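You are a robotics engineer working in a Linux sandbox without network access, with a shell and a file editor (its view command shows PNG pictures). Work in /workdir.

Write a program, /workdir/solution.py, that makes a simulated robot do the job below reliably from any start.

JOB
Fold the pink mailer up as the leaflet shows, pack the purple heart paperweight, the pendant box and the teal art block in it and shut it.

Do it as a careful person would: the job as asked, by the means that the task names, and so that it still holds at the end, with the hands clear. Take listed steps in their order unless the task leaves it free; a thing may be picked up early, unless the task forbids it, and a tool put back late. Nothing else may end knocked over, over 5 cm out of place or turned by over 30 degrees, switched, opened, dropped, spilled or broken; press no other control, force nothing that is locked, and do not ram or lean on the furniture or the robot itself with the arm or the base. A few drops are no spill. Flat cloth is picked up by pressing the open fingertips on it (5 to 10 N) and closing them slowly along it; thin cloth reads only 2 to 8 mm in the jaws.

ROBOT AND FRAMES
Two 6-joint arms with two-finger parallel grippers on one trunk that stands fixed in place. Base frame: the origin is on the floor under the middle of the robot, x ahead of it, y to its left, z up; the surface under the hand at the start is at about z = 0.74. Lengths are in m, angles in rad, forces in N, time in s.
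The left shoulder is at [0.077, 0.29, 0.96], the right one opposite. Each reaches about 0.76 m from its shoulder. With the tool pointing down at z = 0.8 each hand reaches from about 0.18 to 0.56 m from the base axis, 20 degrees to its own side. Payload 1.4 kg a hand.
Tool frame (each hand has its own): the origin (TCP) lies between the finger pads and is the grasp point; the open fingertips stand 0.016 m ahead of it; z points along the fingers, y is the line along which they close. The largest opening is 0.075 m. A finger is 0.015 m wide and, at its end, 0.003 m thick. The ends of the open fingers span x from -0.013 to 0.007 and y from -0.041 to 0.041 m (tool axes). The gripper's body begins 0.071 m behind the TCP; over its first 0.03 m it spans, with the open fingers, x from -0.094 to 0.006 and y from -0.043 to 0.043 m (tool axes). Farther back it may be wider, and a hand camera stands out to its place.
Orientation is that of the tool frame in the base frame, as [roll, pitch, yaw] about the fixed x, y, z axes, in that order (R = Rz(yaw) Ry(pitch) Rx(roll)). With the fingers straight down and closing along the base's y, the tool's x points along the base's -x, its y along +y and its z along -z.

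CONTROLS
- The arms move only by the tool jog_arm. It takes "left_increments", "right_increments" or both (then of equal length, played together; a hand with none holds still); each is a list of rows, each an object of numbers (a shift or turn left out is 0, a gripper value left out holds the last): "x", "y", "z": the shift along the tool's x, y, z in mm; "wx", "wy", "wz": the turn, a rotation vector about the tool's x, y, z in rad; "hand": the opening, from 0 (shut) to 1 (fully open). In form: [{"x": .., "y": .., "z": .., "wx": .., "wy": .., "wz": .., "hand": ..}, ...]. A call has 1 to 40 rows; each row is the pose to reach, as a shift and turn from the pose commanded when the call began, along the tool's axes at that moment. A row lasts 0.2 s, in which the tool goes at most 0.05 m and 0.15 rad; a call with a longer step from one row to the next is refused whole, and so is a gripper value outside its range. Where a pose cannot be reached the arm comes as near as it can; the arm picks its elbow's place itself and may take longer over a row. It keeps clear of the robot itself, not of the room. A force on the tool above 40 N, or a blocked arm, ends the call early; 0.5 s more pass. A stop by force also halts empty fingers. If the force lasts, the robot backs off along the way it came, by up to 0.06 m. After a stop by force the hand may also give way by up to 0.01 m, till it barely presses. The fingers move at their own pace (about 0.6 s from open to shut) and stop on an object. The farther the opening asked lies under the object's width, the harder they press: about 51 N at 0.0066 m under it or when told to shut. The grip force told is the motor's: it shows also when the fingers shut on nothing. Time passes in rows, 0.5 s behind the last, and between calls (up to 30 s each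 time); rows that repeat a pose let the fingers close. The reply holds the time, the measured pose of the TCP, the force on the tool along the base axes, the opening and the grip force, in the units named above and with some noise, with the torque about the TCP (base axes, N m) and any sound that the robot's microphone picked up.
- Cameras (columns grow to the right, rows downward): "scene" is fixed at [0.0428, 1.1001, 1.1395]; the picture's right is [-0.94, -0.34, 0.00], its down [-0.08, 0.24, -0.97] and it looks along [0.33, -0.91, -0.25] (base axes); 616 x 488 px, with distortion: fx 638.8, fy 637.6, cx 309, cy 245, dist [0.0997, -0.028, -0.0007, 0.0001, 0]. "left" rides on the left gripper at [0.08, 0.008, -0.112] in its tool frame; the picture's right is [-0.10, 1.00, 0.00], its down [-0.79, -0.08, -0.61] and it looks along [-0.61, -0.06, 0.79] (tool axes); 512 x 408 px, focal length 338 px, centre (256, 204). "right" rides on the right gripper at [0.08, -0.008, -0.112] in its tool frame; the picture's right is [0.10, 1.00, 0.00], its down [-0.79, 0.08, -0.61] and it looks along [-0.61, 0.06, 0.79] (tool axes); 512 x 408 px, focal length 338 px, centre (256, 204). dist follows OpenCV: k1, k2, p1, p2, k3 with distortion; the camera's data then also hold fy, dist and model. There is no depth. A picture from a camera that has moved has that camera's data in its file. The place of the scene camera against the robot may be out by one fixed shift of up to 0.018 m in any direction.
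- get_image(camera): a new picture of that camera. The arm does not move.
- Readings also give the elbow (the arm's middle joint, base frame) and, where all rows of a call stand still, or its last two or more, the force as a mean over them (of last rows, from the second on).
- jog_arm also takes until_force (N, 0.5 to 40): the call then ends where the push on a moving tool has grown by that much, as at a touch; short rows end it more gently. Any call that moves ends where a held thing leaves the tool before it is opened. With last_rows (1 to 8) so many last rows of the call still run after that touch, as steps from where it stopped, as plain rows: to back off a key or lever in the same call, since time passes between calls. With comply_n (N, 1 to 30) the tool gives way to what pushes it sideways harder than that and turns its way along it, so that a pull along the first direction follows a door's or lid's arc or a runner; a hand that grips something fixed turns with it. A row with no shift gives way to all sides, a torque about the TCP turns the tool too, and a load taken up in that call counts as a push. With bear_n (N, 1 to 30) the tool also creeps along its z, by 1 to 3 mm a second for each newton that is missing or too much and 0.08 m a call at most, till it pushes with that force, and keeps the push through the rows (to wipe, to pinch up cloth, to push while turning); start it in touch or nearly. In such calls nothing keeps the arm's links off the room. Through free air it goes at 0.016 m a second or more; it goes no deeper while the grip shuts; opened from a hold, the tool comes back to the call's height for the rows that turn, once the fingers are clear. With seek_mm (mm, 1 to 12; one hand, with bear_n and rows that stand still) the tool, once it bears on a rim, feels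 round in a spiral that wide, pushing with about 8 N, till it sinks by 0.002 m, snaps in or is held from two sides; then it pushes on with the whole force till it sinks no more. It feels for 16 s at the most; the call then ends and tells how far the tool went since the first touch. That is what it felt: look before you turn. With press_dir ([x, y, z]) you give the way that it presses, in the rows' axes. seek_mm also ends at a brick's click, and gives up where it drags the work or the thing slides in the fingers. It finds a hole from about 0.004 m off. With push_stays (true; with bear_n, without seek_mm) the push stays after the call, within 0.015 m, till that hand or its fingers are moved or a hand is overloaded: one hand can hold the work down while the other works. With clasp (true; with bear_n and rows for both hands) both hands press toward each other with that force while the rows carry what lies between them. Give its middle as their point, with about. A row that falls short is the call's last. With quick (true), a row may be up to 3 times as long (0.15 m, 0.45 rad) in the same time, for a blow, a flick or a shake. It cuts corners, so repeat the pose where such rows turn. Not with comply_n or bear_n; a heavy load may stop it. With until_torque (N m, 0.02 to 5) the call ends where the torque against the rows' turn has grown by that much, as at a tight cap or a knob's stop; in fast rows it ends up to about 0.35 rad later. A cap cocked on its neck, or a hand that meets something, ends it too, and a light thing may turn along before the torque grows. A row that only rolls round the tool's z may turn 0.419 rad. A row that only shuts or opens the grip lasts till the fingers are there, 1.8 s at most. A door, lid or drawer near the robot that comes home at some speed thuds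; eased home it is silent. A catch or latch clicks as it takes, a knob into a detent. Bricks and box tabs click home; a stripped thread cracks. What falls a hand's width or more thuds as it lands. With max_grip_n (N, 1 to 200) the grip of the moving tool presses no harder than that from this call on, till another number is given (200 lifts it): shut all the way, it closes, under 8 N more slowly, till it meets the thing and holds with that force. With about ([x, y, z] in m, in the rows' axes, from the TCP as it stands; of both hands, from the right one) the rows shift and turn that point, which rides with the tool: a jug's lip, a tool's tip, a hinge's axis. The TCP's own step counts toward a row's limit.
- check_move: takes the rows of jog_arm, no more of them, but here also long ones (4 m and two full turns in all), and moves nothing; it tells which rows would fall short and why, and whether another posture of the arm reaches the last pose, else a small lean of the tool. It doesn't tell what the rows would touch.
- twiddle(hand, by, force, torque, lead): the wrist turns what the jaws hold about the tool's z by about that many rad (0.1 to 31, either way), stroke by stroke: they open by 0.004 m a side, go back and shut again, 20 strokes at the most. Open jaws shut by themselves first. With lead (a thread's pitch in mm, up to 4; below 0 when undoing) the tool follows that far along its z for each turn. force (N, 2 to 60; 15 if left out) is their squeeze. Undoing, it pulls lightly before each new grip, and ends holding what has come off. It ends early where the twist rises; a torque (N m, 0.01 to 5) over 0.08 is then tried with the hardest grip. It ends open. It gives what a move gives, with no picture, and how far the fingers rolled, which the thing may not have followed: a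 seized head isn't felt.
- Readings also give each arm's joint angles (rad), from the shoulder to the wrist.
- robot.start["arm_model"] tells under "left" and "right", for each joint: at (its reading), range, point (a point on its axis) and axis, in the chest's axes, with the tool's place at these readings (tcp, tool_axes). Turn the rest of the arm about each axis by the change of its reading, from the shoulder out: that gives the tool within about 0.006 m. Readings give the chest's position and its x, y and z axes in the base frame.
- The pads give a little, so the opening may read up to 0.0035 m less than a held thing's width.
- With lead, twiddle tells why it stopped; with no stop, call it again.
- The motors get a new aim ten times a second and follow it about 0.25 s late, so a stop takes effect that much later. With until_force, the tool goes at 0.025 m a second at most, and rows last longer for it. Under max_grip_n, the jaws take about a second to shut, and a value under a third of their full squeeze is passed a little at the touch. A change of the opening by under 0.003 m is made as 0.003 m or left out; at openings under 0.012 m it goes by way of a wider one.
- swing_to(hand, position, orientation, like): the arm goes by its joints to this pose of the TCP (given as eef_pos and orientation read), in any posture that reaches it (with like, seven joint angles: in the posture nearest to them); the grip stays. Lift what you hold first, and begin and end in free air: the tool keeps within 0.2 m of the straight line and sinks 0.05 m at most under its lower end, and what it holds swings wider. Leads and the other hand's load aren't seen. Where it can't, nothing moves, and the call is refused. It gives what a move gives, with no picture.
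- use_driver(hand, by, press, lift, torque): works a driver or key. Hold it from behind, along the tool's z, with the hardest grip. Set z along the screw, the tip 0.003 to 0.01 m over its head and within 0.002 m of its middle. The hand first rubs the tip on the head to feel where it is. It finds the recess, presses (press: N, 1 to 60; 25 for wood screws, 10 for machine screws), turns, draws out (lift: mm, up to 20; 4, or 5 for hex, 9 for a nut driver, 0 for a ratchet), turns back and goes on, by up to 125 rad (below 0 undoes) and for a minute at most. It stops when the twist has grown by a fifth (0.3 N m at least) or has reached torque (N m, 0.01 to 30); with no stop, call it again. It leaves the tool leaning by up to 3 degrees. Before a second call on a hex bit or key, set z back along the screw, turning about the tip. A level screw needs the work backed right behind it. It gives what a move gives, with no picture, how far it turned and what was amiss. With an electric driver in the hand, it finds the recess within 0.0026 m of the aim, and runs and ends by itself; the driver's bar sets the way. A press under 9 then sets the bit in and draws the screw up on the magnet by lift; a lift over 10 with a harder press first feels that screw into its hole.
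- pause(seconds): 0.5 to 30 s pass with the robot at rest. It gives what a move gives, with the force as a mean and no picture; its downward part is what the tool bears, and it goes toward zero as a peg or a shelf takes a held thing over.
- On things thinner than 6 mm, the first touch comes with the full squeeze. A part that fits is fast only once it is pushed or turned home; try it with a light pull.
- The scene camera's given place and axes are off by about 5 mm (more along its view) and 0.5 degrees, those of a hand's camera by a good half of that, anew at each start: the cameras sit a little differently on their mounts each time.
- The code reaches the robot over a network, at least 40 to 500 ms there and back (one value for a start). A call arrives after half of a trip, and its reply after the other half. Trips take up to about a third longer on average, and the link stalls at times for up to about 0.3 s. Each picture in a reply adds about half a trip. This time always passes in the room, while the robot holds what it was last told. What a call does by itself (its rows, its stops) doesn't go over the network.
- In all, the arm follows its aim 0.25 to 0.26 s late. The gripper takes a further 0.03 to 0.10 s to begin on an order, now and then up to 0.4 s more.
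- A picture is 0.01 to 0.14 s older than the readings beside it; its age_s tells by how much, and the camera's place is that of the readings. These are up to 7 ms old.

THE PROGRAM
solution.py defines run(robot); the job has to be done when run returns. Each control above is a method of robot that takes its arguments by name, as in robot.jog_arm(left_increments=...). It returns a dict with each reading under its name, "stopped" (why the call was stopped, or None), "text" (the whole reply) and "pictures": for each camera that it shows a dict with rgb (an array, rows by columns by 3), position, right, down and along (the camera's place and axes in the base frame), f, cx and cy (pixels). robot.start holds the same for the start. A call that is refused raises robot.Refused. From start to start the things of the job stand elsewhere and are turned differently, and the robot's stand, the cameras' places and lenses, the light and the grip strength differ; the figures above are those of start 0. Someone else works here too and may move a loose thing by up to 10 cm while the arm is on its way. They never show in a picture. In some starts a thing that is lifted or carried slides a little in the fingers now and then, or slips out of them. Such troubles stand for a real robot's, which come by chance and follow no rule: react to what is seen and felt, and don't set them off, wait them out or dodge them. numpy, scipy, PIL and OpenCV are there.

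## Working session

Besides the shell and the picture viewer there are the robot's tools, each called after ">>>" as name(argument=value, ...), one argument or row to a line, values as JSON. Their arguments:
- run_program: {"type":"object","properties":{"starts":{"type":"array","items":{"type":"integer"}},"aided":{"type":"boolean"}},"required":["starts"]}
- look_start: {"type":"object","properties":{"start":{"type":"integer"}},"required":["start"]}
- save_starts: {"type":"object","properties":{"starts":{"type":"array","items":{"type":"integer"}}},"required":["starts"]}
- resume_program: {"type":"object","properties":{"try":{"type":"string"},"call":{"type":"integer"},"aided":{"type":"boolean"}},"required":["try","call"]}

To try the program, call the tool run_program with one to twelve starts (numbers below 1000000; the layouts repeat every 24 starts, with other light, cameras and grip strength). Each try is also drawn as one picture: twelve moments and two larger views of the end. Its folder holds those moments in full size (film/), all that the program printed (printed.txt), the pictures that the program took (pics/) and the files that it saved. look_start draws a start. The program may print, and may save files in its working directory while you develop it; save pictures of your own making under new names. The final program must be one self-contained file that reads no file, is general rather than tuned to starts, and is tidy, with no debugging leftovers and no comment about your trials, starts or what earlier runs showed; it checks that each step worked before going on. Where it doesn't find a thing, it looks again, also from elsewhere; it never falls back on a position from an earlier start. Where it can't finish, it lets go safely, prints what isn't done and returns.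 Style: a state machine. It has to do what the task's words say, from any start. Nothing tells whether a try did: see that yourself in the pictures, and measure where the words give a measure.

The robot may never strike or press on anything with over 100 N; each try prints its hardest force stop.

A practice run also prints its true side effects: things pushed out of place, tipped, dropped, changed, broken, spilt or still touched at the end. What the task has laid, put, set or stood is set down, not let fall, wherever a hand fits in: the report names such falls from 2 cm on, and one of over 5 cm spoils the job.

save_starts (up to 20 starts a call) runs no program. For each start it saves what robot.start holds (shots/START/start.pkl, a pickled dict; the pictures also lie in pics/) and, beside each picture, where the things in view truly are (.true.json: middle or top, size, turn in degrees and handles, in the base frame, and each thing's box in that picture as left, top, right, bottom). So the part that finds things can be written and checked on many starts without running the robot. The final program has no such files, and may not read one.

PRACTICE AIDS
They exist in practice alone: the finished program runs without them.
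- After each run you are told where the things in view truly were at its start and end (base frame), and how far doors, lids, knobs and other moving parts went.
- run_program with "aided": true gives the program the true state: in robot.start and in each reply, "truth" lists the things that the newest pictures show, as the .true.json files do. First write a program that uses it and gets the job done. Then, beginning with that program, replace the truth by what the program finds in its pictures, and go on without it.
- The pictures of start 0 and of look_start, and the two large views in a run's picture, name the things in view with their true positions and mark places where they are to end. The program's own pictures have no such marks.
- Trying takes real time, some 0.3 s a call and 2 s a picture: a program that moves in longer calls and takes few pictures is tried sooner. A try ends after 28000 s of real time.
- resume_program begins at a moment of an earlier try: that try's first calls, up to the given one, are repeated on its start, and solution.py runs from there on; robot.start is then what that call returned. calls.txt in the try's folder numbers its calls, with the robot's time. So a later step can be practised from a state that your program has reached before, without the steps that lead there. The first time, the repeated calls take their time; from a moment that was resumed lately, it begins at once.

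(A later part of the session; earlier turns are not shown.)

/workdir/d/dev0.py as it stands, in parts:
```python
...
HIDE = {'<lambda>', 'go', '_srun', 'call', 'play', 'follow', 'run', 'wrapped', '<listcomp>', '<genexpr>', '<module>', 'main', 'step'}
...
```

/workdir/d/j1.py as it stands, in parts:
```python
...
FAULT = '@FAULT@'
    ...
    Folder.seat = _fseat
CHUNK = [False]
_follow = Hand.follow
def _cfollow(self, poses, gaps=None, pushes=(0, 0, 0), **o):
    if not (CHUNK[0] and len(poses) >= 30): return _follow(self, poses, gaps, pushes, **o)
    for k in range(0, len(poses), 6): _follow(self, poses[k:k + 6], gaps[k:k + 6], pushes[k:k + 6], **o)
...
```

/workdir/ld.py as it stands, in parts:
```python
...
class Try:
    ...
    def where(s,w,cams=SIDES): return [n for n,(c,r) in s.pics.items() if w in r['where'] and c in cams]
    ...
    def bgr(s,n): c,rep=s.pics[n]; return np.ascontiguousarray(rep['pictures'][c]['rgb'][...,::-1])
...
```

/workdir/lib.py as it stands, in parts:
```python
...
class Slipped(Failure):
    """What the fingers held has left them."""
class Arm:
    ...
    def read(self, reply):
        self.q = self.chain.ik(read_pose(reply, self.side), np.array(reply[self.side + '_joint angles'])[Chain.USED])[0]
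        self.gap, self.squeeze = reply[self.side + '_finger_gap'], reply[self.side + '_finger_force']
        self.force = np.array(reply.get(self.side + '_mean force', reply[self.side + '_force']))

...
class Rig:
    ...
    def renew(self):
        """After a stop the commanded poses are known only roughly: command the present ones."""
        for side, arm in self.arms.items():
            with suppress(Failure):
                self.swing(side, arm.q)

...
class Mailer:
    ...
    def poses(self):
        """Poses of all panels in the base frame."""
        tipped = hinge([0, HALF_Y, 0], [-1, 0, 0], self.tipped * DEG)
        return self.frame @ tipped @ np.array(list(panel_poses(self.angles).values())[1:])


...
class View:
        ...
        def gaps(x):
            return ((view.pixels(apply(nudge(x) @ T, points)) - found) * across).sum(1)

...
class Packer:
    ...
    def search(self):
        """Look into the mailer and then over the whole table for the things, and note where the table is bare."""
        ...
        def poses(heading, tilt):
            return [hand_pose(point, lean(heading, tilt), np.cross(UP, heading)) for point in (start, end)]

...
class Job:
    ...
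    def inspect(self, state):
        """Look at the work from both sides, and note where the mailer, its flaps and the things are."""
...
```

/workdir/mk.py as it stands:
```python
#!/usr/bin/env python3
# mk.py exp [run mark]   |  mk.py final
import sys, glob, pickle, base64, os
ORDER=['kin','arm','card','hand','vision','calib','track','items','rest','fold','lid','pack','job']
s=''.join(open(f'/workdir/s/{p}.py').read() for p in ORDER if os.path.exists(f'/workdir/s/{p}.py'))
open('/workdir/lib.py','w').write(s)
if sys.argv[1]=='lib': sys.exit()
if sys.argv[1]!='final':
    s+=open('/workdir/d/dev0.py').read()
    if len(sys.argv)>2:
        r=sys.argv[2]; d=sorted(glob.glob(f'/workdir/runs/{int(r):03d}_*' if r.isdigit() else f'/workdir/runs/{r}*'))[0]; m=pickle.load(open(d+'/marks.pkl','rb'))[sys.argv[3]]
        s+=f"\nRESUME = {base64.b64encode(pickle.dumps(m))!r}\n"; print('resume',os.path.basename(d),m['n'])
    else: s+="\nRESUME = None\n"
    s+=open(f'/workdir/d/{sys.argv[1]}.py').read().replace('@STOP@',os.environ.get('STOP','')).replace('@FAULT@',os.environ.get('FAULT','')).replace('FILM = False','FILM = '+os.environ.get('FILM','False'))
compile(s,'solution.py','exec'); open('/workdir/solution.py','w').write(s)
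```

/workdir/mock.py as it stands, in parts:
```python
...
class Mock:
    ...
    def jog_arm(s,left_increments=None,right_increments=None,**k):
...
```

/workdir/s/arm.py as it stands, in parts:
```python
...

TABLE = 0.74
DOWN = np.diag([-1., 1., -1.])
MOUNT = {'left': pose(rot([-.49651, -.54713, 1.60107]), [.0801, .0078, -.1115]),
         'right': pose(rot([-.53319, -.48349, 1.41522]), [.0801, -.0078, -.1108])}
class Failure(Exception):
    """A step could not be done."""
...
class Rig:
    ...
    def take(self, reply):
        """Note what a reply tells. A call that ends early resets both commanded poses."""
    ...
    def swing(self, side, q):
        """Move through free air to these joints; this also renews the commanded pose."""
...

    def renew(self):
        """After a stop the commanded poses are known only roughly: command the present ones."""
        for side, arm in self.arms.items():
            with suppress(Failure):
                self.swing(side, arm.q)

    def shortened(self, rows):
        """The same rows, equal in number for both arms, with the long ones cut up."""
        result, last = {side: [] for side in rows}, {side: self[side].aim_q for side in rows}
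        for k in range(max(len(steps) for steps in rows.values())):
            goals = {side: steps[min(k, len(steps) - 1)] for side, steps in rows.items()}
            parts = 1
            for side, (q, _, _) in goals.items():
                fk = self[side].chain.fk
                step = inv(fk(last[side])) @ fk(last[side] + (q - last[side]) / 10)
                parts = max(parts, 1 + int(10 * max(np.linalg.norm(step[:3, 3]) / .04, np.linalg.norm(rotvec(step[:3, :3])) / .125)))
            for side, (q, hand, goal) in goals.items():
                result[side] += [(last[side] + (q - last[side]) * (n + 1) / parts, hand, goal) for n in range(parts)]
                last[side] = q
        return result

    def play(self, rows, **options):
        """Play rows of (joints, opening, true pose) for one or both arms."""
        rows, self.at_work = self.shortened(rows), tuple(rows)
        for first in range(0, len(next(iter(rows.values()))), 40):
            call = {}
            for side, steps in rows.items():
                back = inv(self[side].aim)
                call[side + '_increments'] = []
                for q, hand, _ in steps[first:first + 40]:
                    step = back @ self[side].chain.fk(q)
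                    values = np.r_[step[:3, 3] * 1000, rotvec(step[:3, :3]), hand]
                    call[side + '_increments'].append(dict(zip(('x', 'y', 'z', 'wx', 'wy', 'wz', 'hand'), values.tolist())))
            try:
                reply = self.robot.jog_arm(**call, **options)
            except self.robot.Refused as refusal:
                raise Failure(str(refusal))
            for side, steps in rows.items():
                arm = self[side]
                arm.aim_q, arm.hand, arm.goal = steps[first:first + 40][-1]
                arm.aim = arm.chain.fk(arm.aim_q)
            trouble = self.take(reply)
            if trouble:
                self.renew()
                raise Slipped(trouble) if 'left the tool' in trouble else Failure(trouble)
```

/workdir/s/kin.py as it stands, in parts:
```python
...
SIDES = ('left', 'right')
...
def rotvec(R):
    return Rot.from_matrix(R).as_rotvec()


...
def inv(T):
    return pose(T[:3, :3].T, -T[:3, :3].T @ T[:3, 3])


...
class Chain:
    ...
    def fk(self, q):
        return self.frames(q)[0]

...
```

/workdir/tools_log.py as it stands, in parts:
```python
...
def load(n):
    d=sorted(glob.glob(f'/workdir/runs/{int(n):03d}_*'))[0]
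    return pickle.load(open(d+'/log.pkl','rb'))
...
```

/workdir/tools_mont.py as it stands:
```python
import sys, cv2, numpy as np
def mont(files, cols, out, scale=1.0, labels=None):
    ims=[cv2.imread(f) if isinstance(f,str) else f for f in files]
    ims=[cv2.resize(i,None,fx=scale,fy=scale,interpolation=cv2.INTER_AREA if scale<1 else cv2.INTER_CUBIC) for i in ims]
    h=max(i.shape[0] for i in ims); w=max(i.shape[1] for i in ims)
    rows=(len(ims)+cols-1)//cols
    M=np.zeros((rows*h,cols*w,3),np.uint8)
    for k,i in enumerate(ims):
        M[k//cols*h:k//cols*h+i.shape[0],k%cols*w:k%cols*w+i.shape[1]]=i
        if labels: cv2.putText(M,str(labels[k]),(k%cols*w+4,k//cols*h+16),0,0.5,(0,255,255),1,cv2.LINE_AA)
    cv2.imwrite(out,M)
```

```bash
cd /workdir; cat runs/099_start1008/trace.txt | grep -v 'inspect.look | $\|pause | $' | sed -E 's/ +/ /g; s/(purp|pend|teal)=\([^)]*\)//g' | cut -c1-220
```

```text
 493 952 renew.swing    | iL=85 tL=95 oL=90 feR=90 beL=89 feL=89 iR=85 tR=94 oR=90 F=90 B=91 wL=98 beR=89 lid=-4 tuck=65 wR=97 M=422,-1,-89,t0
 494 953 renew.swing | 
 495 954 inspect.rest._cfollow | |r [166 -80 215] d[0 1 0] g74.9/0 F2
 496 955 inspect.rest._cfollow | |l [-164 -76 216] d[0 0 1] g74.9/0 F1
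 # BELIEF [433. -2. -89.] -3 60.75
MARK tuck_lid1 498
 499 961 borne_on._cfollow | |r [ 84 -12 85] d[0 0 1] g60.0/0 F1
 501 963 borne_on._cfollow | |r [ 85 -12 64] d[1 0 0] g60.0/0 F1
 503 964 borne_on.bear._cfollow | |r [ 82 -11 65] d[-2 1 1] g60.0/0 F16
 505 966 borne_on.bear._cfollow | |r [ 82 -12 65] d[-2 0 1] g60.0/0 F18
 507 970 shut._cfollow | |l [ 0 55 189] d[ 0 -2 4] g50.2/0 F1
 509 978 shut._cfollow | lid=65 tuck=115 wR=99 |l [ 0 -26 83] d[0 3 3] g36.5/0 F3
 511 981 borne_on._cfollow    | lid=63 wR=97 M=432,1,-90,t0 |r [137 -32 130] d[ 3 0 -4] g60.0/0 F1
 513 984 shut._cfollow    | lid=91 tuck=88 M=425,2,-90,t0 |l [ 0 -52 56] d[0 3 1] g68.4/0 F5
 515 986 shut._cfollow | |l [ 1 -51 56] d[1 4 1] g68.4/0 F6
 517 987 shut._cfollow | |l [-74 -60 106] d[-1 2 -1] g68.4/0 F1
 519 991 inspect.rest._cfollow | |r [169 -92 214] d[ 0 1 -1] g74.9/0 F1
 521 994 inspect.rest._cfollow | |l [-158 -89 216] d[2 0 1] g74.9/0 F3
 # BELIEF [436. 1. -90.] back earR=86 wingR=97 topL=78 innerL=101 wingL=101 tip=0 [[407, 26, 177, 'P'], [451, -24, 89, 'P'], [404, -19, 89, 'P']] cpu 3
MARK press_lid_home1 524
 525 1004 press_lid._cfollow | |l [ -2 -35 95] d[-2 1 3] g0.0/0 F1
 527 1006 press_lid._cfollow | |l [ -2 -36 63] d[-2 0 1] g0.0/0 F2
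 529 1008 press_lid.bear._cfollow | |l [ -3 -38 59] d[-3 -2 -3] g0.0/0 F6
 531 1010 press_lid.bear._cfollow | |l [ -3 -38 58] d[-3 -2 -4] g0.0/0 F14
 533 1012 press_lid._cfollow | |l [ -2 -36 109] d[-2 0 -3] g0.0/0 F2
 535 1013 inspect.rest._cfollow | |r [174 -92 214] d[-1 1 -1] g74.9/0 F0
 537 1016 inspect.rest._cfollow | |l [-154 -92 214] d[ 1 3 -1] g74.5/0 F1
 # BELIEF [437. 1. -90.] back earR=86 wingR=97 topL=78 innerL=101 wingL=101 tip=0 [[408, 26, 178, 'P'], [452, -24, 89, 'P'], [405, -19, 90, 'P']] cpu 2
MARK end 540
SEQ tuck_lid press_lid_home
```

```bash
cd /workdir && cat > tmp/patch_j1.py <<'EOF'
s = open('d/j1.py').read()
s = s.replace("""    if not (CHUNK[0]""", """    cut = re.search(r'cut(\\d+)', FAULT)
    if cut and len(poses) == 36 and not CUT:
        CUT.append(1); n = int(cut[1]); _follow(self, poses[:n], gaps[:n], pushes[:n], **o); self.rig.renew(); raise Slipped('cut')
    if not (CHUNK[0]""").replace("CHUNK = [False]", "CHUNK = [False]; CUT = []; HIDE.add('_cfollow')")
open('d/j1.py', 'w').write(s)
EOF
./py tmp/patch_j1.py; FAULT=borrow,chunk,cut28 STOP=tuck_lid3 FILM=True ./py mk.py j1 098_start1008 tuck_lid1
cat > t2.sh <<'EOF'
#!/bin/bash
cat runs/$(printf %03d $1)_start*/trace.txt | grep -v 'inspect.look | $\|pause | $\|inspect.rest' | sed -E 's/ +/ /g; s/(purp|pend|teal)=\([^)]*\)//g; s/ tip=0 .*//' | cut -c1-200
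EOF
chmod +x t2.sh
```

```text
resume 098_start1008 492
```

>>> resume_program(
  try="097_start1008",
  call=488,
  aided=true,
)

```text
start 1008: the program ran to its end; ended at 1072 s after 96 calls; force stops 0; side effects: none; picture: runs/100_start1008/film.png
truly, at the start (base frame, m): pink mailer middle [0.405, -0.06, 0.741], turned -68.0 degrees; purple heart paperweight middle [0.484, 0.293, 0.748], turned 101.0 degrees; pink mailer inside top [0.408, -0.058, 0.743], turned -68.0 degrees; pendant box middle [0.691, 0.121, 0.748], turned 87.0 degrees; teal art block middle [0.436, -0.408, 0.748], turned 35.0 degrees; pink mailer left inner wall middle [0.337, 0.109, 0.741], turned to -0.0 degrees (shut 90.0, open 0.0); pink mailer left wall top middle [0.349, 0.08, 0.741], turned to -0.0 degrees (shut 90.0, open 0.0); pink mailer left outer wall middle [0.361, 0.05, 0.741], turned to -0.0 degrees (shut 90.0, open 0.0); pink mailer left front ear middle [0.291, 0.011, 0.741], turned to -0.0 degrees (shut 90.0, open 0.0); pink mailer left back ear middle [0.438, 0.069, 0.741], turned to 0.0 degrees (shut 90.0, open 0.0); pink mailer front wall middle [0.33, -0.089, 0.741], turned to 0.0 degrees (shut 90.0, open 0.0); pink mailer left lid wing middle [0.517, 0.091, 0.741], turned to 0.0 degrees (shut 90.0, open 0.0); pink mailer back wall middle [0.479, -0.03, 0.741], turned to -0.0 degrees (shut 90.0, open 0.0); pink mailer lid middle [0.553, 0.0, 0.741], turned to -0.0 degrees (shut 90.0, open 0.0); pink mailer right front ear middle [0.371, -0.189, 0.741], turned to -0.0 degrees (shut 90.0, open 0.0); pink mailer right outer wall middle [0.448, -0.169, 0.741], turned to -0.0 degrees (shut 90.0, open 0.0)
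truly, at the end (base frame, m): pink mailer left wall top middle [0.441, 0.09, 0.799], turned to 93.7 degrees (shut 90.0, open 0.0); pink mailer right wall top middle [0.435, -0.08, 0.799], turned to 94.8 degrees (shut 90.0, open 0.0); pink mailer left outer wall middle [0.441, 0.094, 0.771], turned to 89.5 degrees (shut 90.0, open 0.0); pink mailer left lid wing middle [0.442, 0.079, 0.776], turned to 98.2 degrees (shut 90.0, open 0.0); pink mailer left inner wall middle [0.441, 0.087, 0.771], turned to 85.6 degrees (shut 90.0, open 0.0); pink mailer right outer wall middle [0.435, -0.083, 0.771], turned to 89.5 degrees (shut 90.0, open 0.0); pink mailer right lid wing middle [0.436, -0.069, 0.776], turned to 97.3 degrees (shut 90.0, open 0.0); pink mailer right inner wall middle [0.435, -0.076, 0.771], turned to 84.4 degrees (shut 90.0, open 0.0); pink mailer lid middle [0.438, 0.005, 0.797], turned to 91.5 degrees (shut 90.0, open 0.0); pink mailer front wall middle [0.386, 0.007, 0.77], turned to 89.3 degrees (shut 90.0, open 0.0); pink mailer tuck flap middle [0.389, 0.007, 0.769], turned to 88.1 degrees (shut 90.0, open 0.0); pink mailer back wall middle [0.489, 0.003, 0.771], turned to 91.2 degrees (shut 90.0, open 0.0); gold paste cup middle [0.41, 0.49, 0.768], turned -40.0 degrees; small riser cup middle [0.493, 0.49, 0.76], turned -20.0 degrees; mailer leaflet middle [0.659, -0.443, 0.873], turned -105.0 degrees
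truly, parts that move: pink mailer left inner wall turns from 90 (shut) to 0 (open) degrees: -0 at the start, -0 to 85.6 on the way, 85.6 at the end; pink mailer left wall top turns from 90 (shut) to 0 (open) degrees: -0 at the start, -0 to 94.6 on the way, 93.7 at the end; pink mailer left outer wall turns from 90 (shut) to 0 (open) degrees: -0 at the start, -0 to 89.5 on the way, 89.5 at the end; pink mailer left front ear turns from 90 (shut) to 0 (open) degrees: -0 at the start, -0 to -0 on the way, -0 at the end; pink mailer left back ear turns from 90 (shut) to 0 (open) degrees: 0 at the start, 0 to 0 on the way, 0 at the end; pink mailer front wall turns from 90 (shut) to 0 (open) degrees: 0 at the start, 0 to 89.7 on the way, 89.3 at the end; pink mailer left lid wing turns from 90 (shut) to 0 (open) degrees: 0 at the start, 0 to 98.5 on the way, 98.2 at the end; pink mailer back wall turns from 90 (shut) to 0 (open) degrees: -0 at the start, -0 to 91.3 on the way, 91.2 at the end
STOP 509 shut stopped in row 28 (left hand): the held thing left the tool; the commanded pose is now the
STOP 513 shut stopped in row 6 (left hand): the held thing left the tool; the commanded pose is now the 
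Trying to tuck the lid in: stopped in row 6 (left hand): the held thing left the tool; the commanded pose is now the measured one
The mailer is folded, packed and shut.
```

```bash
cd /workdir; ./t2.sh 100
```

```text
 493 952 renew.swing    | iL=85 tL=95 oL=90 feR=90 beL=89 feL=89 iR=85 tR=94 oR=90 F=90 B=91 wL=98 beR=89 lid=-3 tuck=65 wR=97 M=422,-1,-89,t0
 494 953 renew.swing | 
 # BELIEF [433. -2. -90.] -3 61.5
MARK tuck_lid1 498
 499 961 borne_on | |r [ 84 -11 86] d[0 1 2] g60.0/0 F2
 501 963 borne_on | |r [ 85 -11 64] d[1 1 0] g60.0/0 F3
 503 965 borne_on.bear | |r [ 82 -11 64] d[-2 1 0] g60.0/0 F15
 505 966 borne_on.bear | |r [ 82 -11 65] d[-2 1 1] g60.0/0 F18
 507 970 shut | |l [ -1 55 189] d[-1 -2 4] g50.2/0 F0
 509 977 shut | lid=55 tuck=115 wR=103 M=424,-1,-88,t0 STOP stopped in row 28 (left hand): the held thing left the tool; the commanded pose is now the measured one
 510 978 shut.renew.swing | wR=97
 511 979 shut.renew.swing | |l [ 2 -24 97] d[0 0 0] g33.1/2 F2
 513 981 shut    | lid=58 tuck=112 M=428,-1,-88,t0 STOP stopped in row 6 (left hand): the held thing left the tool; the commanded pose is now the measured one
 514 982 shut.renew.swing | M=428,-2,-87,t0
 515 982 shut.renew.swing | |l [ 3 -23 93] d[1 0 0] g33.4/3 F2
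 517 984 withdraw.free    | lid=54 tuck=98 M=432,-2,-88,t0 |l [ 4 -23 93] d[1 0 0] g49.4/0 F2
 519 986 withdraw.free    | lid=34 tuck=69 M=431,5,-88,t0 |l [-52 -42 128] d[2 2 1] g49.4/0 F2
 521 987 withdraw.free | |r [ 82 -11 64] d[0 0 0] g60.0/0 F0
 523 989 withdraw.free | |r [148 -11 90] d[ 2 -1 -3] g60.0/0 F1
 525 991 withdraw.rise | |r [147 -11 219] d[ 1 0 -3] g60.0/0 F1
 527 993 withdraw.park.swing.swing | 
 528 994 withdraw.rise | lid=32 |l [-54 -43 218] d[ 0 1 -2] g49.4/0 F2
 530 996 withdraw.park.swing.swing | 
 # BELIEF [440. 3. -89.] lid=32 tuck=64 back earR=86 wingR=99 topL=78 innerL=101 wingL=100
MARK tuck_lid2 536
 537 1010 borne_on | |r [ 83 -12 86] d[-1 0 2] g60.0/0 F1
 539 1012 borne_on | |r [ 85 -11 64] d[1 1 0] g60.0/0 F2
 541 1014 borne_on.bear | |r [ 81 -13 65] d[-3 -1 1] g60.0/0 F16
 543 1015 borne_on.bear | |r [ 80 -13 65] d[-4 -1 1] g60.0/0 F18
 545 1020 shut | M=430,5,-88,t0 |l [ -1 -6 153] d[-1 0 1] g47.9/0 F1
 547 1022 shut | lid=39 |l [ 0 -11 132] d[0 1 1] g48.3/0 F1
 549 1025 shut | lid=51 tuck=85 wR=99 |l [ -1 -21 111] d[-1 0 -1] g42.2/1 F2
 551 1027 shut | lid=58 tuck=101 wR=104 M=431,5,-88,t0 |l [ -2 -22 100] d[-2 -1 -3] g39.5/1 F2
 553 1029 shut | lid=62 tuck=109 wR=106 |l [ -2 -24 95] d[-2 -4 -4] g34.2/1 F3
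 555 1031 shut | lid=68 |l [ -2 -27 86] d[-2 -2 -3] g34.2/1 F5
 557 1034 shut | lid=75 wR=97 |l [ -2 -29 77] d[-2 0 -3] g34.2/2 F3
 559 1036 borne_on    | tuck=101 M=442,5,-94,t0 |r [135 -34 133] d[ 1 -2 -1] g60.0/0 F1
 561 1039 shut    | lid=92 tuck=88 M=438,5,-92,t0 |l [ 0 -51 55] d[0 4 0] g68.4/1 F4
 563 1041 shut | |l [ -1 -50 55] d[-1 5 1] g68.4/1 F6
 565 1043 shut | |l [-74 -60 106] d[-1 2 -1] g68.4/0 F2
 # BELIEF [449. 4. -93.] back earR=86 wingR=98 topL=78 innerL=101 wingL=100
MARK press_lid_home1 572
 573 1060 press_lid | |l [ -1 -37 94] d[-1 -1 2] g0.0/0 F1
 575 1062 press_lid | |l [ -2 -37 63] d[-2 -1 1] g0.0/0 F1
 577 1064 press_lid.bear | |l [ -3 -38 59] d[-3 -2 -3] g0.0/0 F7
 579 1065 press_lid.bear | |l [ -2 -38 59] d[-2 -2 -3] g0.0/0 F13
 581 1067 press_lid | |l [ -1 -37 110] d[-1 -1 -2] g0.0/0 F2
 # BELIEF [450. 5. -93.] back earR=86 wingR=98 topL=78 innerL=101 wingL=100
MARK end 588
SEQ tuck_lid tuck_lid press_lid_home
```

```bash
cd /workdir && sed -n '500,540p' runs/097_start3074/calls.txt | tr '\n' ';'; echo; grep -h "left the tool" runs/09[0-9]_start*/trace.txt | sed -E 's/ +/ /g; s/(purp|pend|teal)=\([^)]*\)//g' | sed -E 's/^ ?[0-9]+ [0-9]+ ([a-z_.<>]+) .*STOP stopped in (row [0-9]+ \([a-z ]+\)).*/\1 \2/' | sort | uniq -c | sort -rn | head -40; grep -h "STOP" runs/09[0-9]_start*/trace.txt | grep -o "STOP.*" | sed -E 's/[0-9]+/N/g' | cut -c1-110 | sort | uniq -c
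```

```text
500 949.8 s jog_arm;501 951.1 s jog_arm;502 952.3 s jog_arm;503 956.6 s jog_arm;504 958.7 s jog_arm;505 961.8 s jog_arm;506 962.9 s jog_arm;507 963.1 s get_image;508 963.3 s get_image;509 970.3 s jog_arm;510 971.8 s jog_arm;511 973.2 s jog_arm;512 974.5 s jog_arm;513 977.8 s jog_arm;514 985.7 s jog_arm;515 987.6 s jog_arm;516 988.4 s swing_to;517 989.3 s swing_to;518 990.9 s jog_arm;519 992.9 s jog_arm;520 994.0 s jog_arm;521 995.5 s jog_arm;522 997.4 s jog_arm;523 998.6 s swing_to;524 1000.3 s jog_arm;525 1001.8 s swing_to;526 1004.7 s jog_arm;527 1007.6 s jog_arm;528 1007.8 s get_image;529 1008.0 s get_image;530 1011.8 s jog_arm;531 1012.9 s jog_arm;532 1014.0 s jog_arm;533 1015.3 s swing_to;534 1016.4 s jog_arm;535 1017.7 s swing_to;536 1020.2 s jog_arm;537 1022.7 s jog_arm;538 1022.9 s get_image;539 1023.2 s get_image;540 1026.5 s jog_arm;
      1 shut row 29 (left hand)
      1 shut row 27 (left hand)
      1 shut row 26 (left hand)
      1 set_aside.carry row 8 (right hand)
      1 set_aside.carry row 15 (right hand)
      1 pack_next.pack.carry row 17 (left hand)
      1 pack_next.pack.carry row 15 (left hand)
      1 pack.set_aside.carry row 19 (left hand)
      1 pack.carry row 9 (left hand)
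      1 pack.carry row 18 (left hand)
      1 pack.carry row 13 (left hand)
      1 lock_side.side_wall.roll row 19 (right hand)
      1  105 110 set_aside.carry.renew.swing | STOP stopped (right hand): the held thing left the tool; the commanded pose is now the measured one
      1 STOP stopped (right hand): the held thing left the tool; the commanded pose is now the measured one
      1 STOP stopped in row N (left hand): the arm was blocked; the commanded pose is now the measured one
      5 STOP stopped in row N (left hand): the force on the tool changed by as much as was asked; the commanded pose n
      1 STOP stopped in row N (left hand): the force on the tool passed its limit at N N (the readings are from after 
      9 STOP stopped in row N (left hand): the held thing left the tool; the commanded pose is now the measured one
     17 STOP stopped in row N (right hand): the force on the tool changed by as much as was asked; the commanded pose 
      2 STOP stopped in row N (right hand): the force on the tool passed its limit at N N (the readings are from after
      3 STOP stopped in row N (right hand): the held thing left the tool; the commanded pose is now the measured one
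```

```bash
cd /workdir && cat > tmp/q.py <<'EOF'
import pickle
log = pickle.load(open('runs/100_start1008/log.pkl','rb'))
for name,k,r in log[1:]:
    if r['n'] in (509,510,511,513):
        print(r['n'], name, {a:b for a,b in k.items() if 'incre' not in a}); print(r['text'][:1200]); print(list(r.keys()))
        if name=='jog_arm': print([round(x['hand']*75,1) for x in k['left_increments']])
EOF
./py tmp/q.py
```

```text
509 jog_arm {'max_grip_n': 12}
clock: 976.8
left_eef_pos: [0.3986, 0.0125, 0.8378]
left_orientation: [2.512, 0.845, 1.075]
left_force: [-0.4, -0.1, 1.4]
left_wrist_torque: [-0.02, 0.08, -0.01]
left_finger_gap: 0.0331
left_finger_force: 2.2
left_joint angles: [0.557, 0.396, 0.0, 2.302, -0.417, 0.967, -0.935]
left_elbow: [0.163, 0.2359, 1.2041]
right_eef_pos: [0.4156, -0.0968, 0.8148]
right_orientation: [3.093, 1.196, -1.583]
right_force: [-0.1, -0.5, 0.8]
right_wrist_torque: [0.02, 0.0, 0.01]
right_finger_gap: 0.06
right_finger_force: 0.0
right_joint angles: [0.176, 0.627, 0.0, 2.023, 0.161, 0.398, -1.192]
right_elbow: [0.2321, -0.2691, 1.1737]
left joints allow a turn about the tool's z of: [1.047, -3.142]
chest position: [0.0, 0.0, 0.9601]
chest axes: [[1.0, 0.0, 0.0], [0.0, 1.0, 0.0], [0.0, 0.0, 1.0]]
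stopped in row 28 (left hand): the held thing left the tool; the commanded pose is now the measured one
['stopped', 'text', 'clock', 'left_eef_pos', 'left_orientation', 'left_force', 'left_wrist_torque', 'left_finger_gap', 'left_finger_force', 'left_joint angles', 'left_elbow', 'right_eef_pos', 'right_orientation', 'right_force', 'right_wrist_torque', 'right_finger_gap', 'right_finger_force', 'right_joint angles', 'right_elbow', "left joints allow a turn about the tool's z of", 'chest position', 'chest axes', 'stopped in row 28 (left hand)', 'truth', 'pictures', 'n', 'where']
[49.7, 49.5, 49.2, 49.0, 48.7, 48.5, 48.3, 47.4, 46.5, 45.5, 44.5, 43.5, 42.4, 41.6, 40.7, 39.8, 38.8, 37.9, 36.9, 36.3, 35.7, 35.0, 34.4, 33.8, 33.1, 33.2, 33.2, 33.3]
510 swing_to {'hand': 'left', 'position': [0.3985999645077416, 0.012500061421959363, 0.8378000310636744], 'like': [0.5565729891084829, 0.39574456798252367, 0.0, 2.3021398951911767, -0.41735125019792707, 0.9673087015758747, -0.9349962602859596], 'orientation': [2.512000355240415, 0.8449999184276016, 1.07500016514348]}
clock: 977.7
left_eef_pos: [0.3984, 0.0122, 0.838]
left_orientation: [2.511, 0.846, 1.073]
left_force: [-0.7, 1.9, 0.6]
left_wrist_torque: [0.01, 0.02, -0.02]
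left_finger_gap: 0.0331
left_finger_force: 1.9
left_joint angles: [0.557, 0.396, 0.0, 2.302, -0.419, 0.965, -0.935]
left_elbow: [0.163, 0.2359, 1.2041]
right_eef_pos: [0.4158, -0.0972, 0.8142]
right_orientation: [3.093, 1.19, -1.583]
right_force: [-1.5, -1.1, 1.2]
right_wrist_torque: [0.01, -0.03, 0.0]
right_finger_gap: 0.06
right_finger_force: 0.0
right_joint angles: [0.176, 0.627, 0.0, 2.021, 0.162, 0.403, -1.194]
right_elbow: [0.2321, -0.2691, 1.1737]
chest position: [-0.0001, 0.0, 0.9601]
chest axes: [[1.0, 0.0, 0.0001], [0.0, 1.0, 0.0], [-0.0001, 0.0, 1.0]]
['stopped', 'text', 'clock', 'left_eef_pos', 'left_orientation', 'left_force', 'left_wrist_torque', 'left_finger_gap', 'left_finger_force', 'left_joint angles', 'left_elbow', 'right_eef_pos', 'right_orientation', 'right_force', 'right_wrist_torque', 'right_finger_gap', 'right_finger_force', 'right_joint angles', 'right_elbow', 'chest position', 'chest axes', 'truth', 'pictures', 'n', 'where']
511 swing_to {'hand': 'right', 'position': [0.4157991237658183, -0.0971999681816107, 0.8142004572578742], 'like': [0.17736086214109767, 0.6268922876509531, 0.0, 2.0195907473112995, 0.16597669156638475, 0.40316889947848433, -1.1957349442498313], 'orientation': [3.0930049048718007, 1.1900013392347981, -1.5829996396016681]}
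clock: 978.6
left_eef_pos: [0.3984, 0.0122, 0.838]
left_orientation: [2.511, 0.846, 1.073]
left_force: [-0.6, 0.1, 1.5]
left_wrist_torque: [0.02, 0.04, 0.01]
left_finger_gap: 0.0331
left_finger_force: 2.0
left_joint angles: [0.557, 0.396, 0.0, 2.302, -0.419, 0.965, -0.935]
left_elbow: [0.163, 0.2359, 1.2041]
right_eef_pos: [0.4163, -0.097, 0.8146]
right_orientation: [3.1, 1.192, -1.576]
right_force: [0.5, 0.3, 0.5]
right_wrist_torque: [-0.02, 0.01, 0.0]
right_finger_gap: 0.06
right_finger_force: 0.1
right_joint angles: [0.176, 0.627, 0.0, 2.019, 0.164, 0.401, -1.197]
right_elbow: [0.2321, -0.2691, 1.1737]
chest position: [0.0, 0.0, 0.9601]
chest axes: [[1.0, 0.0, 0.0], [0.0, 1.0, 0.0], [0.0, 0.0, 1.0]]
['stopped', 'text', 'clock', 'left_eef_pos', 'left_orientation', 'left_force', 'left_wrist_torque', 'left_finger_gap', 'left_finger_force', 'left_joint angles', 'left_elbow', 'right_eef_pos', 'right_orientation', 'right_force', 'right_wrist_torque', 'right_finger_gap', 'right_finger_force', 'right_joint angles', 'right_elbow', 'chest position', 'chest axes', 'truth', 'pictures', 'n', 'where']
513 jog_arm {}
clock: 980.6
left_eef_pos: [0.3992, 0.0112, 0.8329]
left_orientation: [2.41, 0.796, 0.996]
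left_force: [-0.2, 0.0, 0.7]
left_wrist_torque: [-0.04, -0.02, 0.0]
left_finger_gap: 0.0334
left_finger_force: 2.9
left_joint angles: [0.576, 0.412, 0.0, 2.349, -0.529, 1.011, -0.97]
left_elbow: [0.1651, 0.2321, 1.202]
right_eef_pos: [0.4165, -0.0972, 0.8147]
right_orientation: [3.101, 1.192, -1.574]
right_force: [1.1, -0.5, -0.5]
right_wrist_torque: [-0.02, -0.01, -0.06]
right_finger_gap: 0.06
right_finger_force: 0.1
right_joint angles: [0.176, 0.627, 0.0, 2.019, 0.164, 0.401, -1.197]
right_elbow: [0.2321, -0.2691, 1.1737]
left joints allow a turn about the tool's z of: [1.047, -3.142]
chest position: [0.0, 0.0, 0.9601]
chest axes: [[1.0, 0.0, 0.0], [0.0, 1.0, 0.0], [0.0, 0.0, 1.0]]
stopped in row 6 (left hand): the held thing left the tool; the commanded pose is now the measured one
['stopped', 'text', 'clock', 'left_eef_pos', 'left_orientation', 'left_force', 'left_wrist_torque', 'left_finger_gap', 'left_finger_force', 'left_joint angles', 'left_elbow', 'right_eef_pos', 'right_orientation', 'right_force', 'right_wrist_torque', 'right_finger_gap', 'right_finger_force', 'right_joint angles', 'right_elbow', "left joints allow a turn about the tool's z of", 'chest position', 'chest axes', 'stopped in row 6 (left hand)', 'truth', 'pictures', 'n', 'where']
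[35.1, 35.1, 34.5, 33.8, 33.4, 33.3, 33.2, 33.8, 35.0, 36.3, 37.9, 39.8, 41.6, 43.5, 45.5, 47.4, 48.5, 49.0, 49.5]
```

```bash
cd /workdir && ls runs/097_start3074/pics | grep png | tail -22 | tr '\n' ' '; ls runs/097_start3074/film; cat > tmp/q.py <<'EOF'
from ld import *
d='runs/097_start3074/pics/'
import glob
fs=sorted(glob.glob(d+'*.png'))
i=[k for k,f in enumerate(fs) if '565_' in f][0]
ims=[cv2.imread(f) for f in fs[i:i+4]]
t=Try(98,3074); ns=[n for n in t.where('inspect') if n<t.marks['tuck_lid1']['n']+1][-2:]
ims+= [t.bgr(n) for n in ns]
mont(ims,2,'tmp/m1.png',1.3,[f[-12:] for f in fs[i:i+4]]+['098','098'])
EOF
./py tmp/q.py
```

```text
487_right.png 488_left.png 490_left.png 493_right.png 497_right.png 498_left.png 522_right.png 523_left.png 546_right.png 547_left.png 565_right.png 566_left.png 587_right.png 588_left.png 597_right.png 598_left.png 607_right.png 608_left.png 617_right.png 618_left.png 628_right.png 629_left.png 00_0s.png
01_35s.png
02_81s.png
03_118s.png
04_165s.png
05_259s.png
06_360s.png
07_561s.png
08_655s.png
09_772s.png
10_951s.png
11_1077s.png
```

View /workdir/tmp/m1.png

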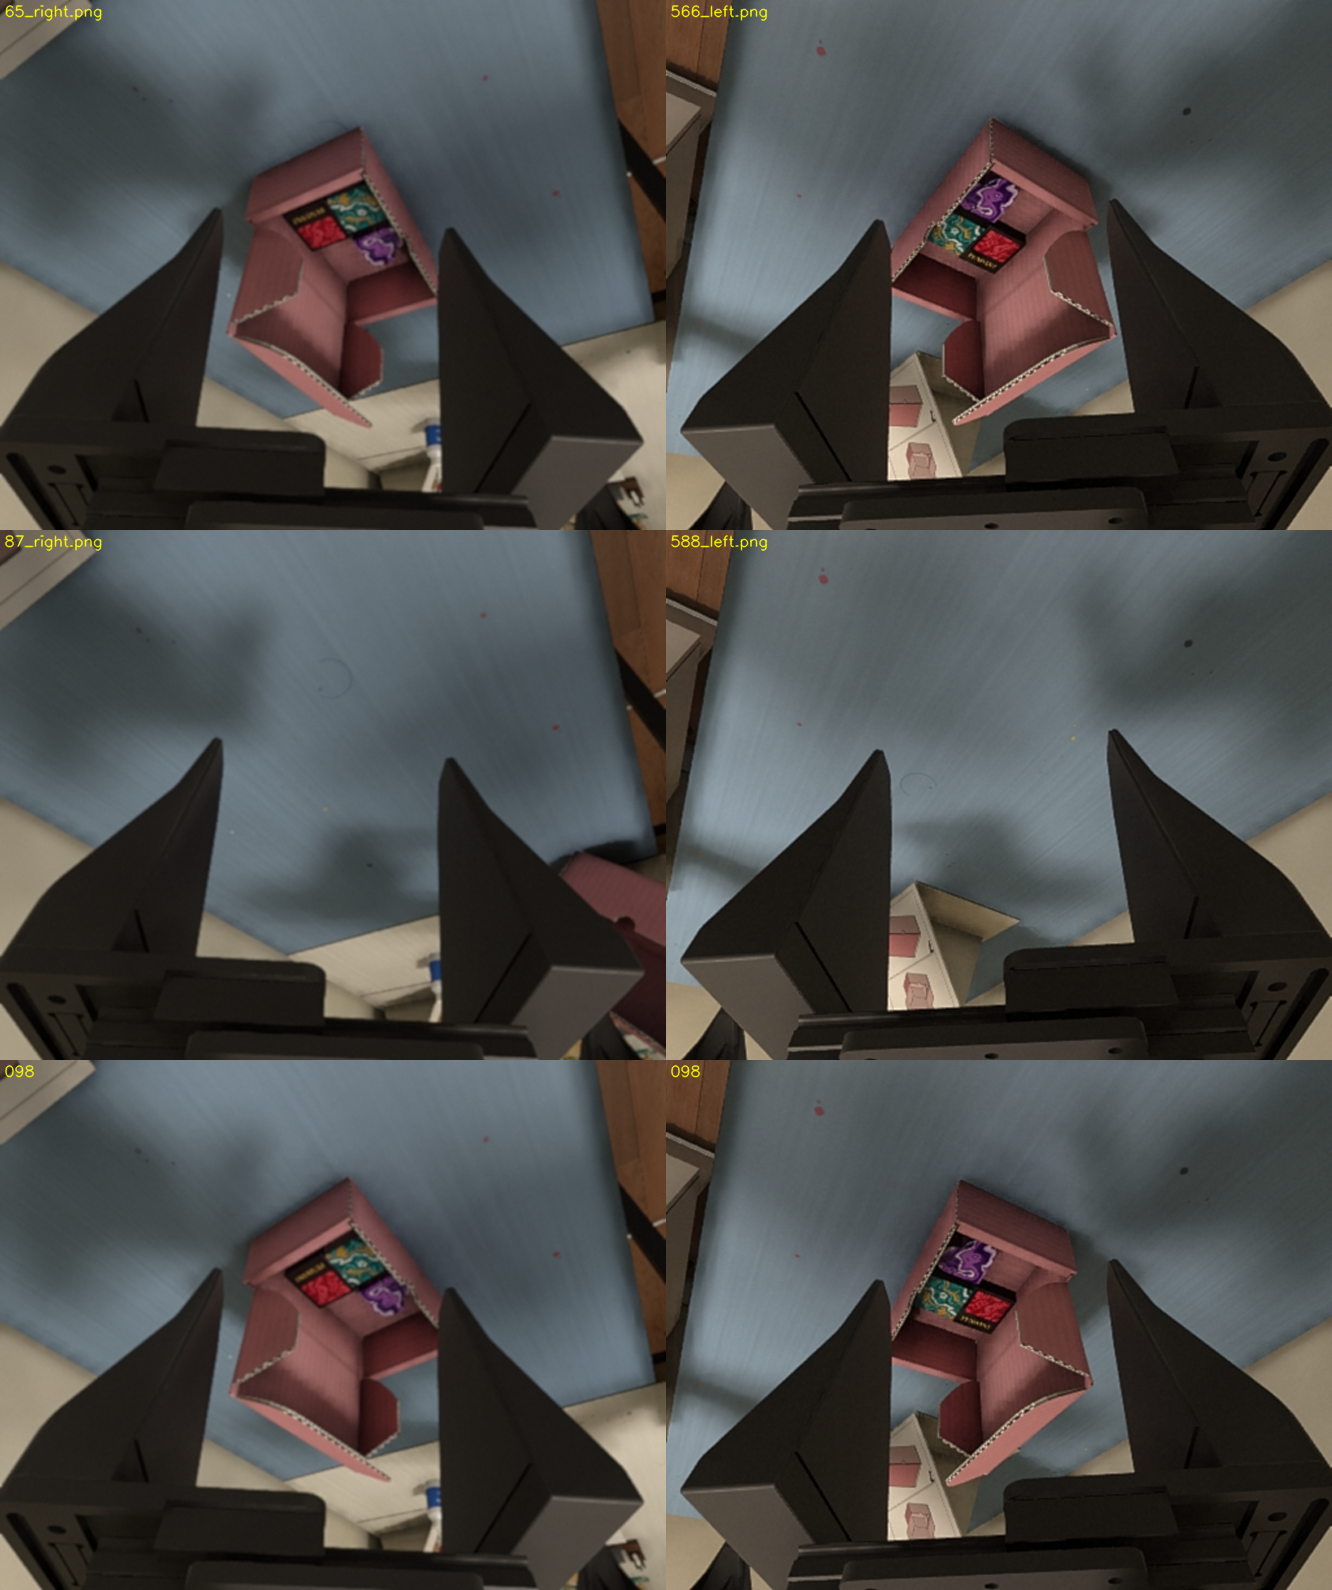

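```bash
cd /workdir && head -20 s/kin.py && cat > tmp/e1.py <<'EOF'
from tmp.ed import *
s = open('s/arm.py').read()
a = s.index('    def renew(self):'); b = s.index('    def shortened(')
s = s[:a] + '''    def renew(self, aims=None):
        """After a stop the commanded poses are known only roughly: command these joints, or the present ones."""
        for side in aims or SIDES:
            with suppress(Failure):
                self.swing(side, aims[side] if aims else self[side].q)

''' + s[b:]
a = s.index('    def play(self')
s = s[:a] + '''    def jog(self, rows, **options):
        """Play as many rows as one call takes; tell what went wrong, if anything."""
        call = {}
        for side, steps in rows.items():
            back = inv(self[side].aim)
            call[side + '_increments'] = []
            for q, hand, _ in steps[:MOST_ROWS]:
                step = back @ self[side].chain.fk(q)
                values = np.r_[step[:3, 3] * 1000, rotvec(step[:3, :3]), hand]
                call[side + '_increments'].append(dict(zip(('x', 'y', 'z', 'wx', 'wy', 'wz', 'hand'), values.tolist())))
        try:
            reply = self.robot.jog_arm(**call, **options)
        except self.robot.Refused as refusal:
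            raise Failure(str(refusal))
        for side, steps in rows.items():
            arm = self[side]
            arm.aim_q, arm.hand, arm.goal = steps[:MOST_ROWS][-1]
            arm.aim = arm.chain.fk(arm.aim_q)
        return self.take(reply)

    def play(self, rows, persist=False, **options):
        """Play rows of (joints, opening, true pose) for one or both arms; with `persist` also past a slip between the fingers."""
        idle = {side: arm.aim_q for side, arm in self.arms.items() if side not in rows}
        self.at_work = tuple(rows)
        while any(rows.values()):
            rows, played = self.shortened(rows), MOST_ROWS
            if trouble := self.jog(rows, **options):
                slip = re.search(r'row (\\d+).*left the tool', trouble)
                if not (slip and persist):
                    self.renew()
                    raise Slipped(trouble) if 'left the tool' in trouble else Failure(trouble)
                played = int(slip[1])
                self.renew(idle | {side: steps[:played][-1][0] for side, steps in rows.items()})
            rows = {side: steps[played:] for side, steps in rows.items()}
'''
s = s.replace("TABLE = 0.74\n", "TABLE = 0.74\nMOST_ROWS = 40\n")
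open('s/arm.py', 'w').write(s)
EOF
./py tmp/e1.py; grep -n "^import\|^from" s/*.py; sed -n '/def pick/,/def lay_flat/p' s/pack.py | head -150
```

```text
"""Folds the pink mailer as its leaflet shows, packs the three things in it and shuts it.

The robot first calibrates its arms and hand cameras on the flat blank. A state machine (Job, at the end of this file) then
works through the leaflet. After every state both hand cameras inspect the work; what they show decides whether the state
is done, has to be tried again, or something else has to be put right first.

Units are m, rad and N; crease angles are in degrees, and mm(...) takes millimetres. A pose is a 4 x 4 matrix.
"""
from collections import Counter, namedtuple
from contextlib import contextmanager, suppress
from functools import partial
from itertools import product

import numpy as np
import cv2
from scipy.spatial.transform import Rotation as Rot
from scipy.optimize import least_squares
from scipy.ndimage import map_coordinates

DEG = np.pi / 180
s/kin.py:9:from collections import Counter, namedtuple
s/kin.py:10:from contextlib import contextmanager, suppress
s/kin.py:11:from functools import partial
s/kin.py:12:from itertools import product
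s/kin.py:14:import numpy as np
s/kin.py:15:import cv2
s/kin.py:16:from scipy.spatial.transform import Rotation as Rot
s/kin.py:17:from scipy.optimize import least_squares
s/kin.py:18:from scipy.ndimage import map_coordinates
    def picking_strain(self, hand, item, frame, grasp, mailer, onward=()):
        return self.visit_strain(hand, item, frame @ grasp.pose, mailer, FULL_GAP, onward) + item.tried.count((hand, grasp.tilt))

    def packing_move(self, item, frame=None):
        """The best move that takes the thing from where it lies, or from this pose, to its slot in the mailer; or None."""
        frame = item.frame if frame is None else frame
        slot, moves, hand = item.slot, [], self.hands[int(frame[1, 3] < 0)]
        box = self.mailer if self.mailer.is_box else Mailer(WORK_PLACE, OPEN_BOX)
        for grasp in item.grasps([slot.tilt]):
            if grasp.width == item.size.max():
                off_centre = apply(grasp.pose, TIP) @ grasp.heading
                goal = box.frame @ pose(rot(UP * (90 * DEG - bearing(grasp.heading))), mm(slot.x, slot.y, 3) - off_centre / 2 * Y)
                way = way_round(box, frame, goal)[:-1]
                onward = [blend(A, B, share) @ grasp.pose for A, B in zip(way, way[1:]) for share in (0, .25, .5, .75)]
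                moves.append(Move(hand, grasp, goal, self.picking_strain(hand, item, frame, grasp, box, onward)))
        move = min(moves, key=lambda move: move.strain)
        return move if move.strain < np.inf else None

    def bare_spots(self, item):
        """Places on the table where the thing is out of the way, and how much room each has to spare."""
        others = np.zeros(self.table.shape, 'u1')
        for other in self.items:
            if other is not item and other.frame is not None and not other.packed:
                paint(others, other.corners)
        room = np.min([self.work_room() - .056, room_beside(self.beyond) - .042, room_beside(others) - .056], 0)[::2, ::2]
        return GRID[::2, ::2][room > 0], room[room > 0]

    def clearing_move(self, item):
        """A move that takes the thing to a bare spot, if possible to one from which it can be packed, or None."""
        def handiest(hand, tilt):
            holds = [(self.picking_strain(hand, item, item.frame, grasp, self.mailer), hand, grasp) for grasp in item.grasps([tilt])]
            return min(holds, key=lambda hold: hold[0])

        spots, room = self.bare_spots(item)
        second_best = []
        for strain, hand, grasp in sorted((handiest(hand, tilt) for hand in self.hands for tilt in (24, 12, 45, 0, 52)), key=lambda hold: hold[0]):
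            shoulder = hand.arm.chain.point[0]
            away = np.linalg.norm((spots - shoulder)[:, :2], axis=1)
            order = np.argsort(np.abs(away - (.52 if item.slot.tilt > 30 else .36)) + .3 * np.abs(spots[:, 1] - item.frame[1, 3]) - 3 * np.minimum(room, .012))
            for spot, turn in product(thinned(spots[order], .02)[:25] if strain < np.inf else [], (0, 25, -25, 50, -50)):
                goal = on_table(*spot[:2], bearing(spot - shoulder) + turn * DEG - bearing(grasp.heading))
                half_way = shift(.06 * UP) @ blend(item.frame, goal, .5) @ grasp.pose
                if self.visit_strain(hand, item, goal @ grasp.pose, self.mailer) < 1.8 and self.strain(hand, item, half_way, Mailer(self.mailer.place)) < np.inf:
                    later = self.packing_move(item, goal)
                    if later and later.strain < 1.4:
                        return Move(hand, grasp, goal)
                    if later or np.linalg.norm(spot - item.frame[:3, 3]) > .04:
                        second_best.append(Move(hand, grasp, goal, strain + (later.strain if later else 9)))
        return min(second_best, key=lambda move: move.strain, default=None)

    def reach_for(self, item, plan):
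        """Bring a hand up to the thing and tell the move, if there is one. Plan anew while it is not where it was thought to be."""
        for _ in range(3):
            move, expected = plan(item), item.frame
            if move is None:
                return None
            item.tried.append((move.hand, move.grasp.tilt))
            for hand in self.hands:
                hand.park()
            move.hand.swing(hovering(expected @ move.grasp.pose))
            move.hand.go(drawn_back(expected @ move.grasp.pose, .07), gap=FULL_GAP)
            if not item.find([move.hand.look()], self.mailer, .35):
                item.lose()
                raise Failure(f'the {item.name} is not where it was')
            if np.linalg.norm(item.frame[:3, 3] - expected[:3, 3]) < .015:
                turns = [abs(wrapped(bearing(item.frame[:3, :3] @ grasp.heading) - bearing(expected[:3, :3] @ move.grasp.heading))) if
                         grasp.width == move.grasp.width else np.inf for grasp in item.grasps([move.grasp.tilt])]
                grasp = list(item.grasps([move.grasp.tilt]))[np.argmin(turns)]
                if min(turns) < 15 * DEG:
                    return Move(move.hand, grasp, move.goal @ pose(rot(UP * (bearing(move.grasp.heading) - bearing(grasp.heading)))))
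            item.tried.pop()
            move.hand.rise(.07)
        raise Failure(f'the {item.name} does not stay in its place')

    def pick(self, item, move):
        """Take hold of the thing. A touch on the table tells how far along the camera's line of sight it really lies."""
        hand, grasp = move.hand, move.grasp
        T, sight = item.frame @ grasp.pose, apply(hand.goal, CAMERA) - item.frame[:3, 3]
        hand.go(drawn_back(T, .04), T, speed=.08)
        if not item.still_there(hand.look()):
            item.lose()
            self.release(hand, FULL_GAP)
            raise Failure(f'the {item.name} is not between the fingers')
        hand.follow([shift(-.003 * UP) @ T] * 5, pushes=np.outer([.3, .7, 1, 1, 1], -6 * UP))
        height = np.clip(hand.where()[2] - TABLE - .004 * np.sin(grasp.tilt * DEG), -.008, .008)
        T = shift(sight * height / sight[2]) @ T
        hand.follow([shift((height + .003) * UP) @ hand.goal] * 2 + [T] * 3)
        hand.grip(0, 45)
        item.lose()
        if abs(hand.arm.gap - grasp.width) > .006:
            self.release(hand, FULL_GAP)
            raise Failure(f'the fingers did not close on the {item.name}')
        return T

    def carry(self, item, move, way, slide=0.):
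        """Pick the thing up, take it through the poses of the way and set it down at the move's goal."""
        hand, grasp, start = move.hand, move.grasp, self.pick(item, move)
        way = [shift(.024 * UP) @ start] + [T @ grasp.pose for T in way]
        T = move.goal @ grasp.pose
        try:
            hand.go(*way, speed=.12)
            hand.go(shift(.022 * UP) @ T, speed=.08)
        except Slipped:
            item.tried.pop()
            raise
        except Failure:
            passed = np.argmin([np.linalg.norm((P - hand.goal)[:3, 3]) for P in way])
            with suppress(Failure):
                hand.go(*way[max(passed - 1, 0)::-1], speed=.1)
            self.set_down(hand, shift((start - hand.goal)[2, 3] * UP) @ hand.goal, FULL_GAP)
            raise
        self.set_down(hand, T, grasp.width + .007, slide)
        item.tried.clear()
        hand.grip(FULL_GAP)

    def set_down(self, hand, T, gap, slide=0.):
        """Lower the thing in the hand to T, or short of it if it lands on something there; slide it on ahead of T and let go."""
        ahead = np.cross(T[:3, 1], UP)
        for short in (0, .004, .008):
            low = shift(.005 * UP - short * ahead) @ T
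            if short:
                hand.go(shift(.019 * UP) @ low, speed=.04)
            with suppress(Failure):
                hand.follow(hand.line(low, speed=.025), until_force=12)
            if (hand.goal - T)[2, 3] < .013:
                break
        with suppress(Failure):
            hand.follow(hand.line(*[shift(z * UP + slide * ahead) @ T for z in (.005, -.002)], speed=.025), until_force=12)
        self.release(hand, gap)

    def release(self, hand, gap):
        hand.grip(gap)
        if hand.arm.gap < gap - .0015:  # the fingers are wedged between walls
            hand.grip(hand.arm.gap - .003)
        hand.go(drawn_back(hand.goal, .03), speed=.06)
        hand.go(drawn_back(hand.goal, .08))

    def stroke(self, item, start, end, press=0.):
        """Draw the shut fingers of the nearer hand from one point to another, turned so that the hand keeps clear of the rest."""
        def poses(heading, tilt):
            return [hand_pose(point, lean(heading, tilt), np.cross(UP, heading)) for point in (start, end)]

        hand = self.hands[int(start[1] < 0)]
        if self.mailer.is_box and on_floor(start, self.mailer):
            first, last = poses(self.mailer.frame[:3, 1], np.interp(max(apply(inv(self.mailer.frame), np.array([start, end]))[:, 1]), [0, .03], [25, 45]))
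        else:
            ways = [poses(rot(turn * DEG * UP) @ X, tilt) for turn in range(-90, 91, 15) for tilt in (8, 22, 35, 44, 52)]
            strains = [sum(self.visit_strain(hand, item, T, self.mailer, 0.) for T in way) for way in ways]
            if min(strains) == np.inf:
                raise Failure(f'no hand can get at the {item.name}')
```

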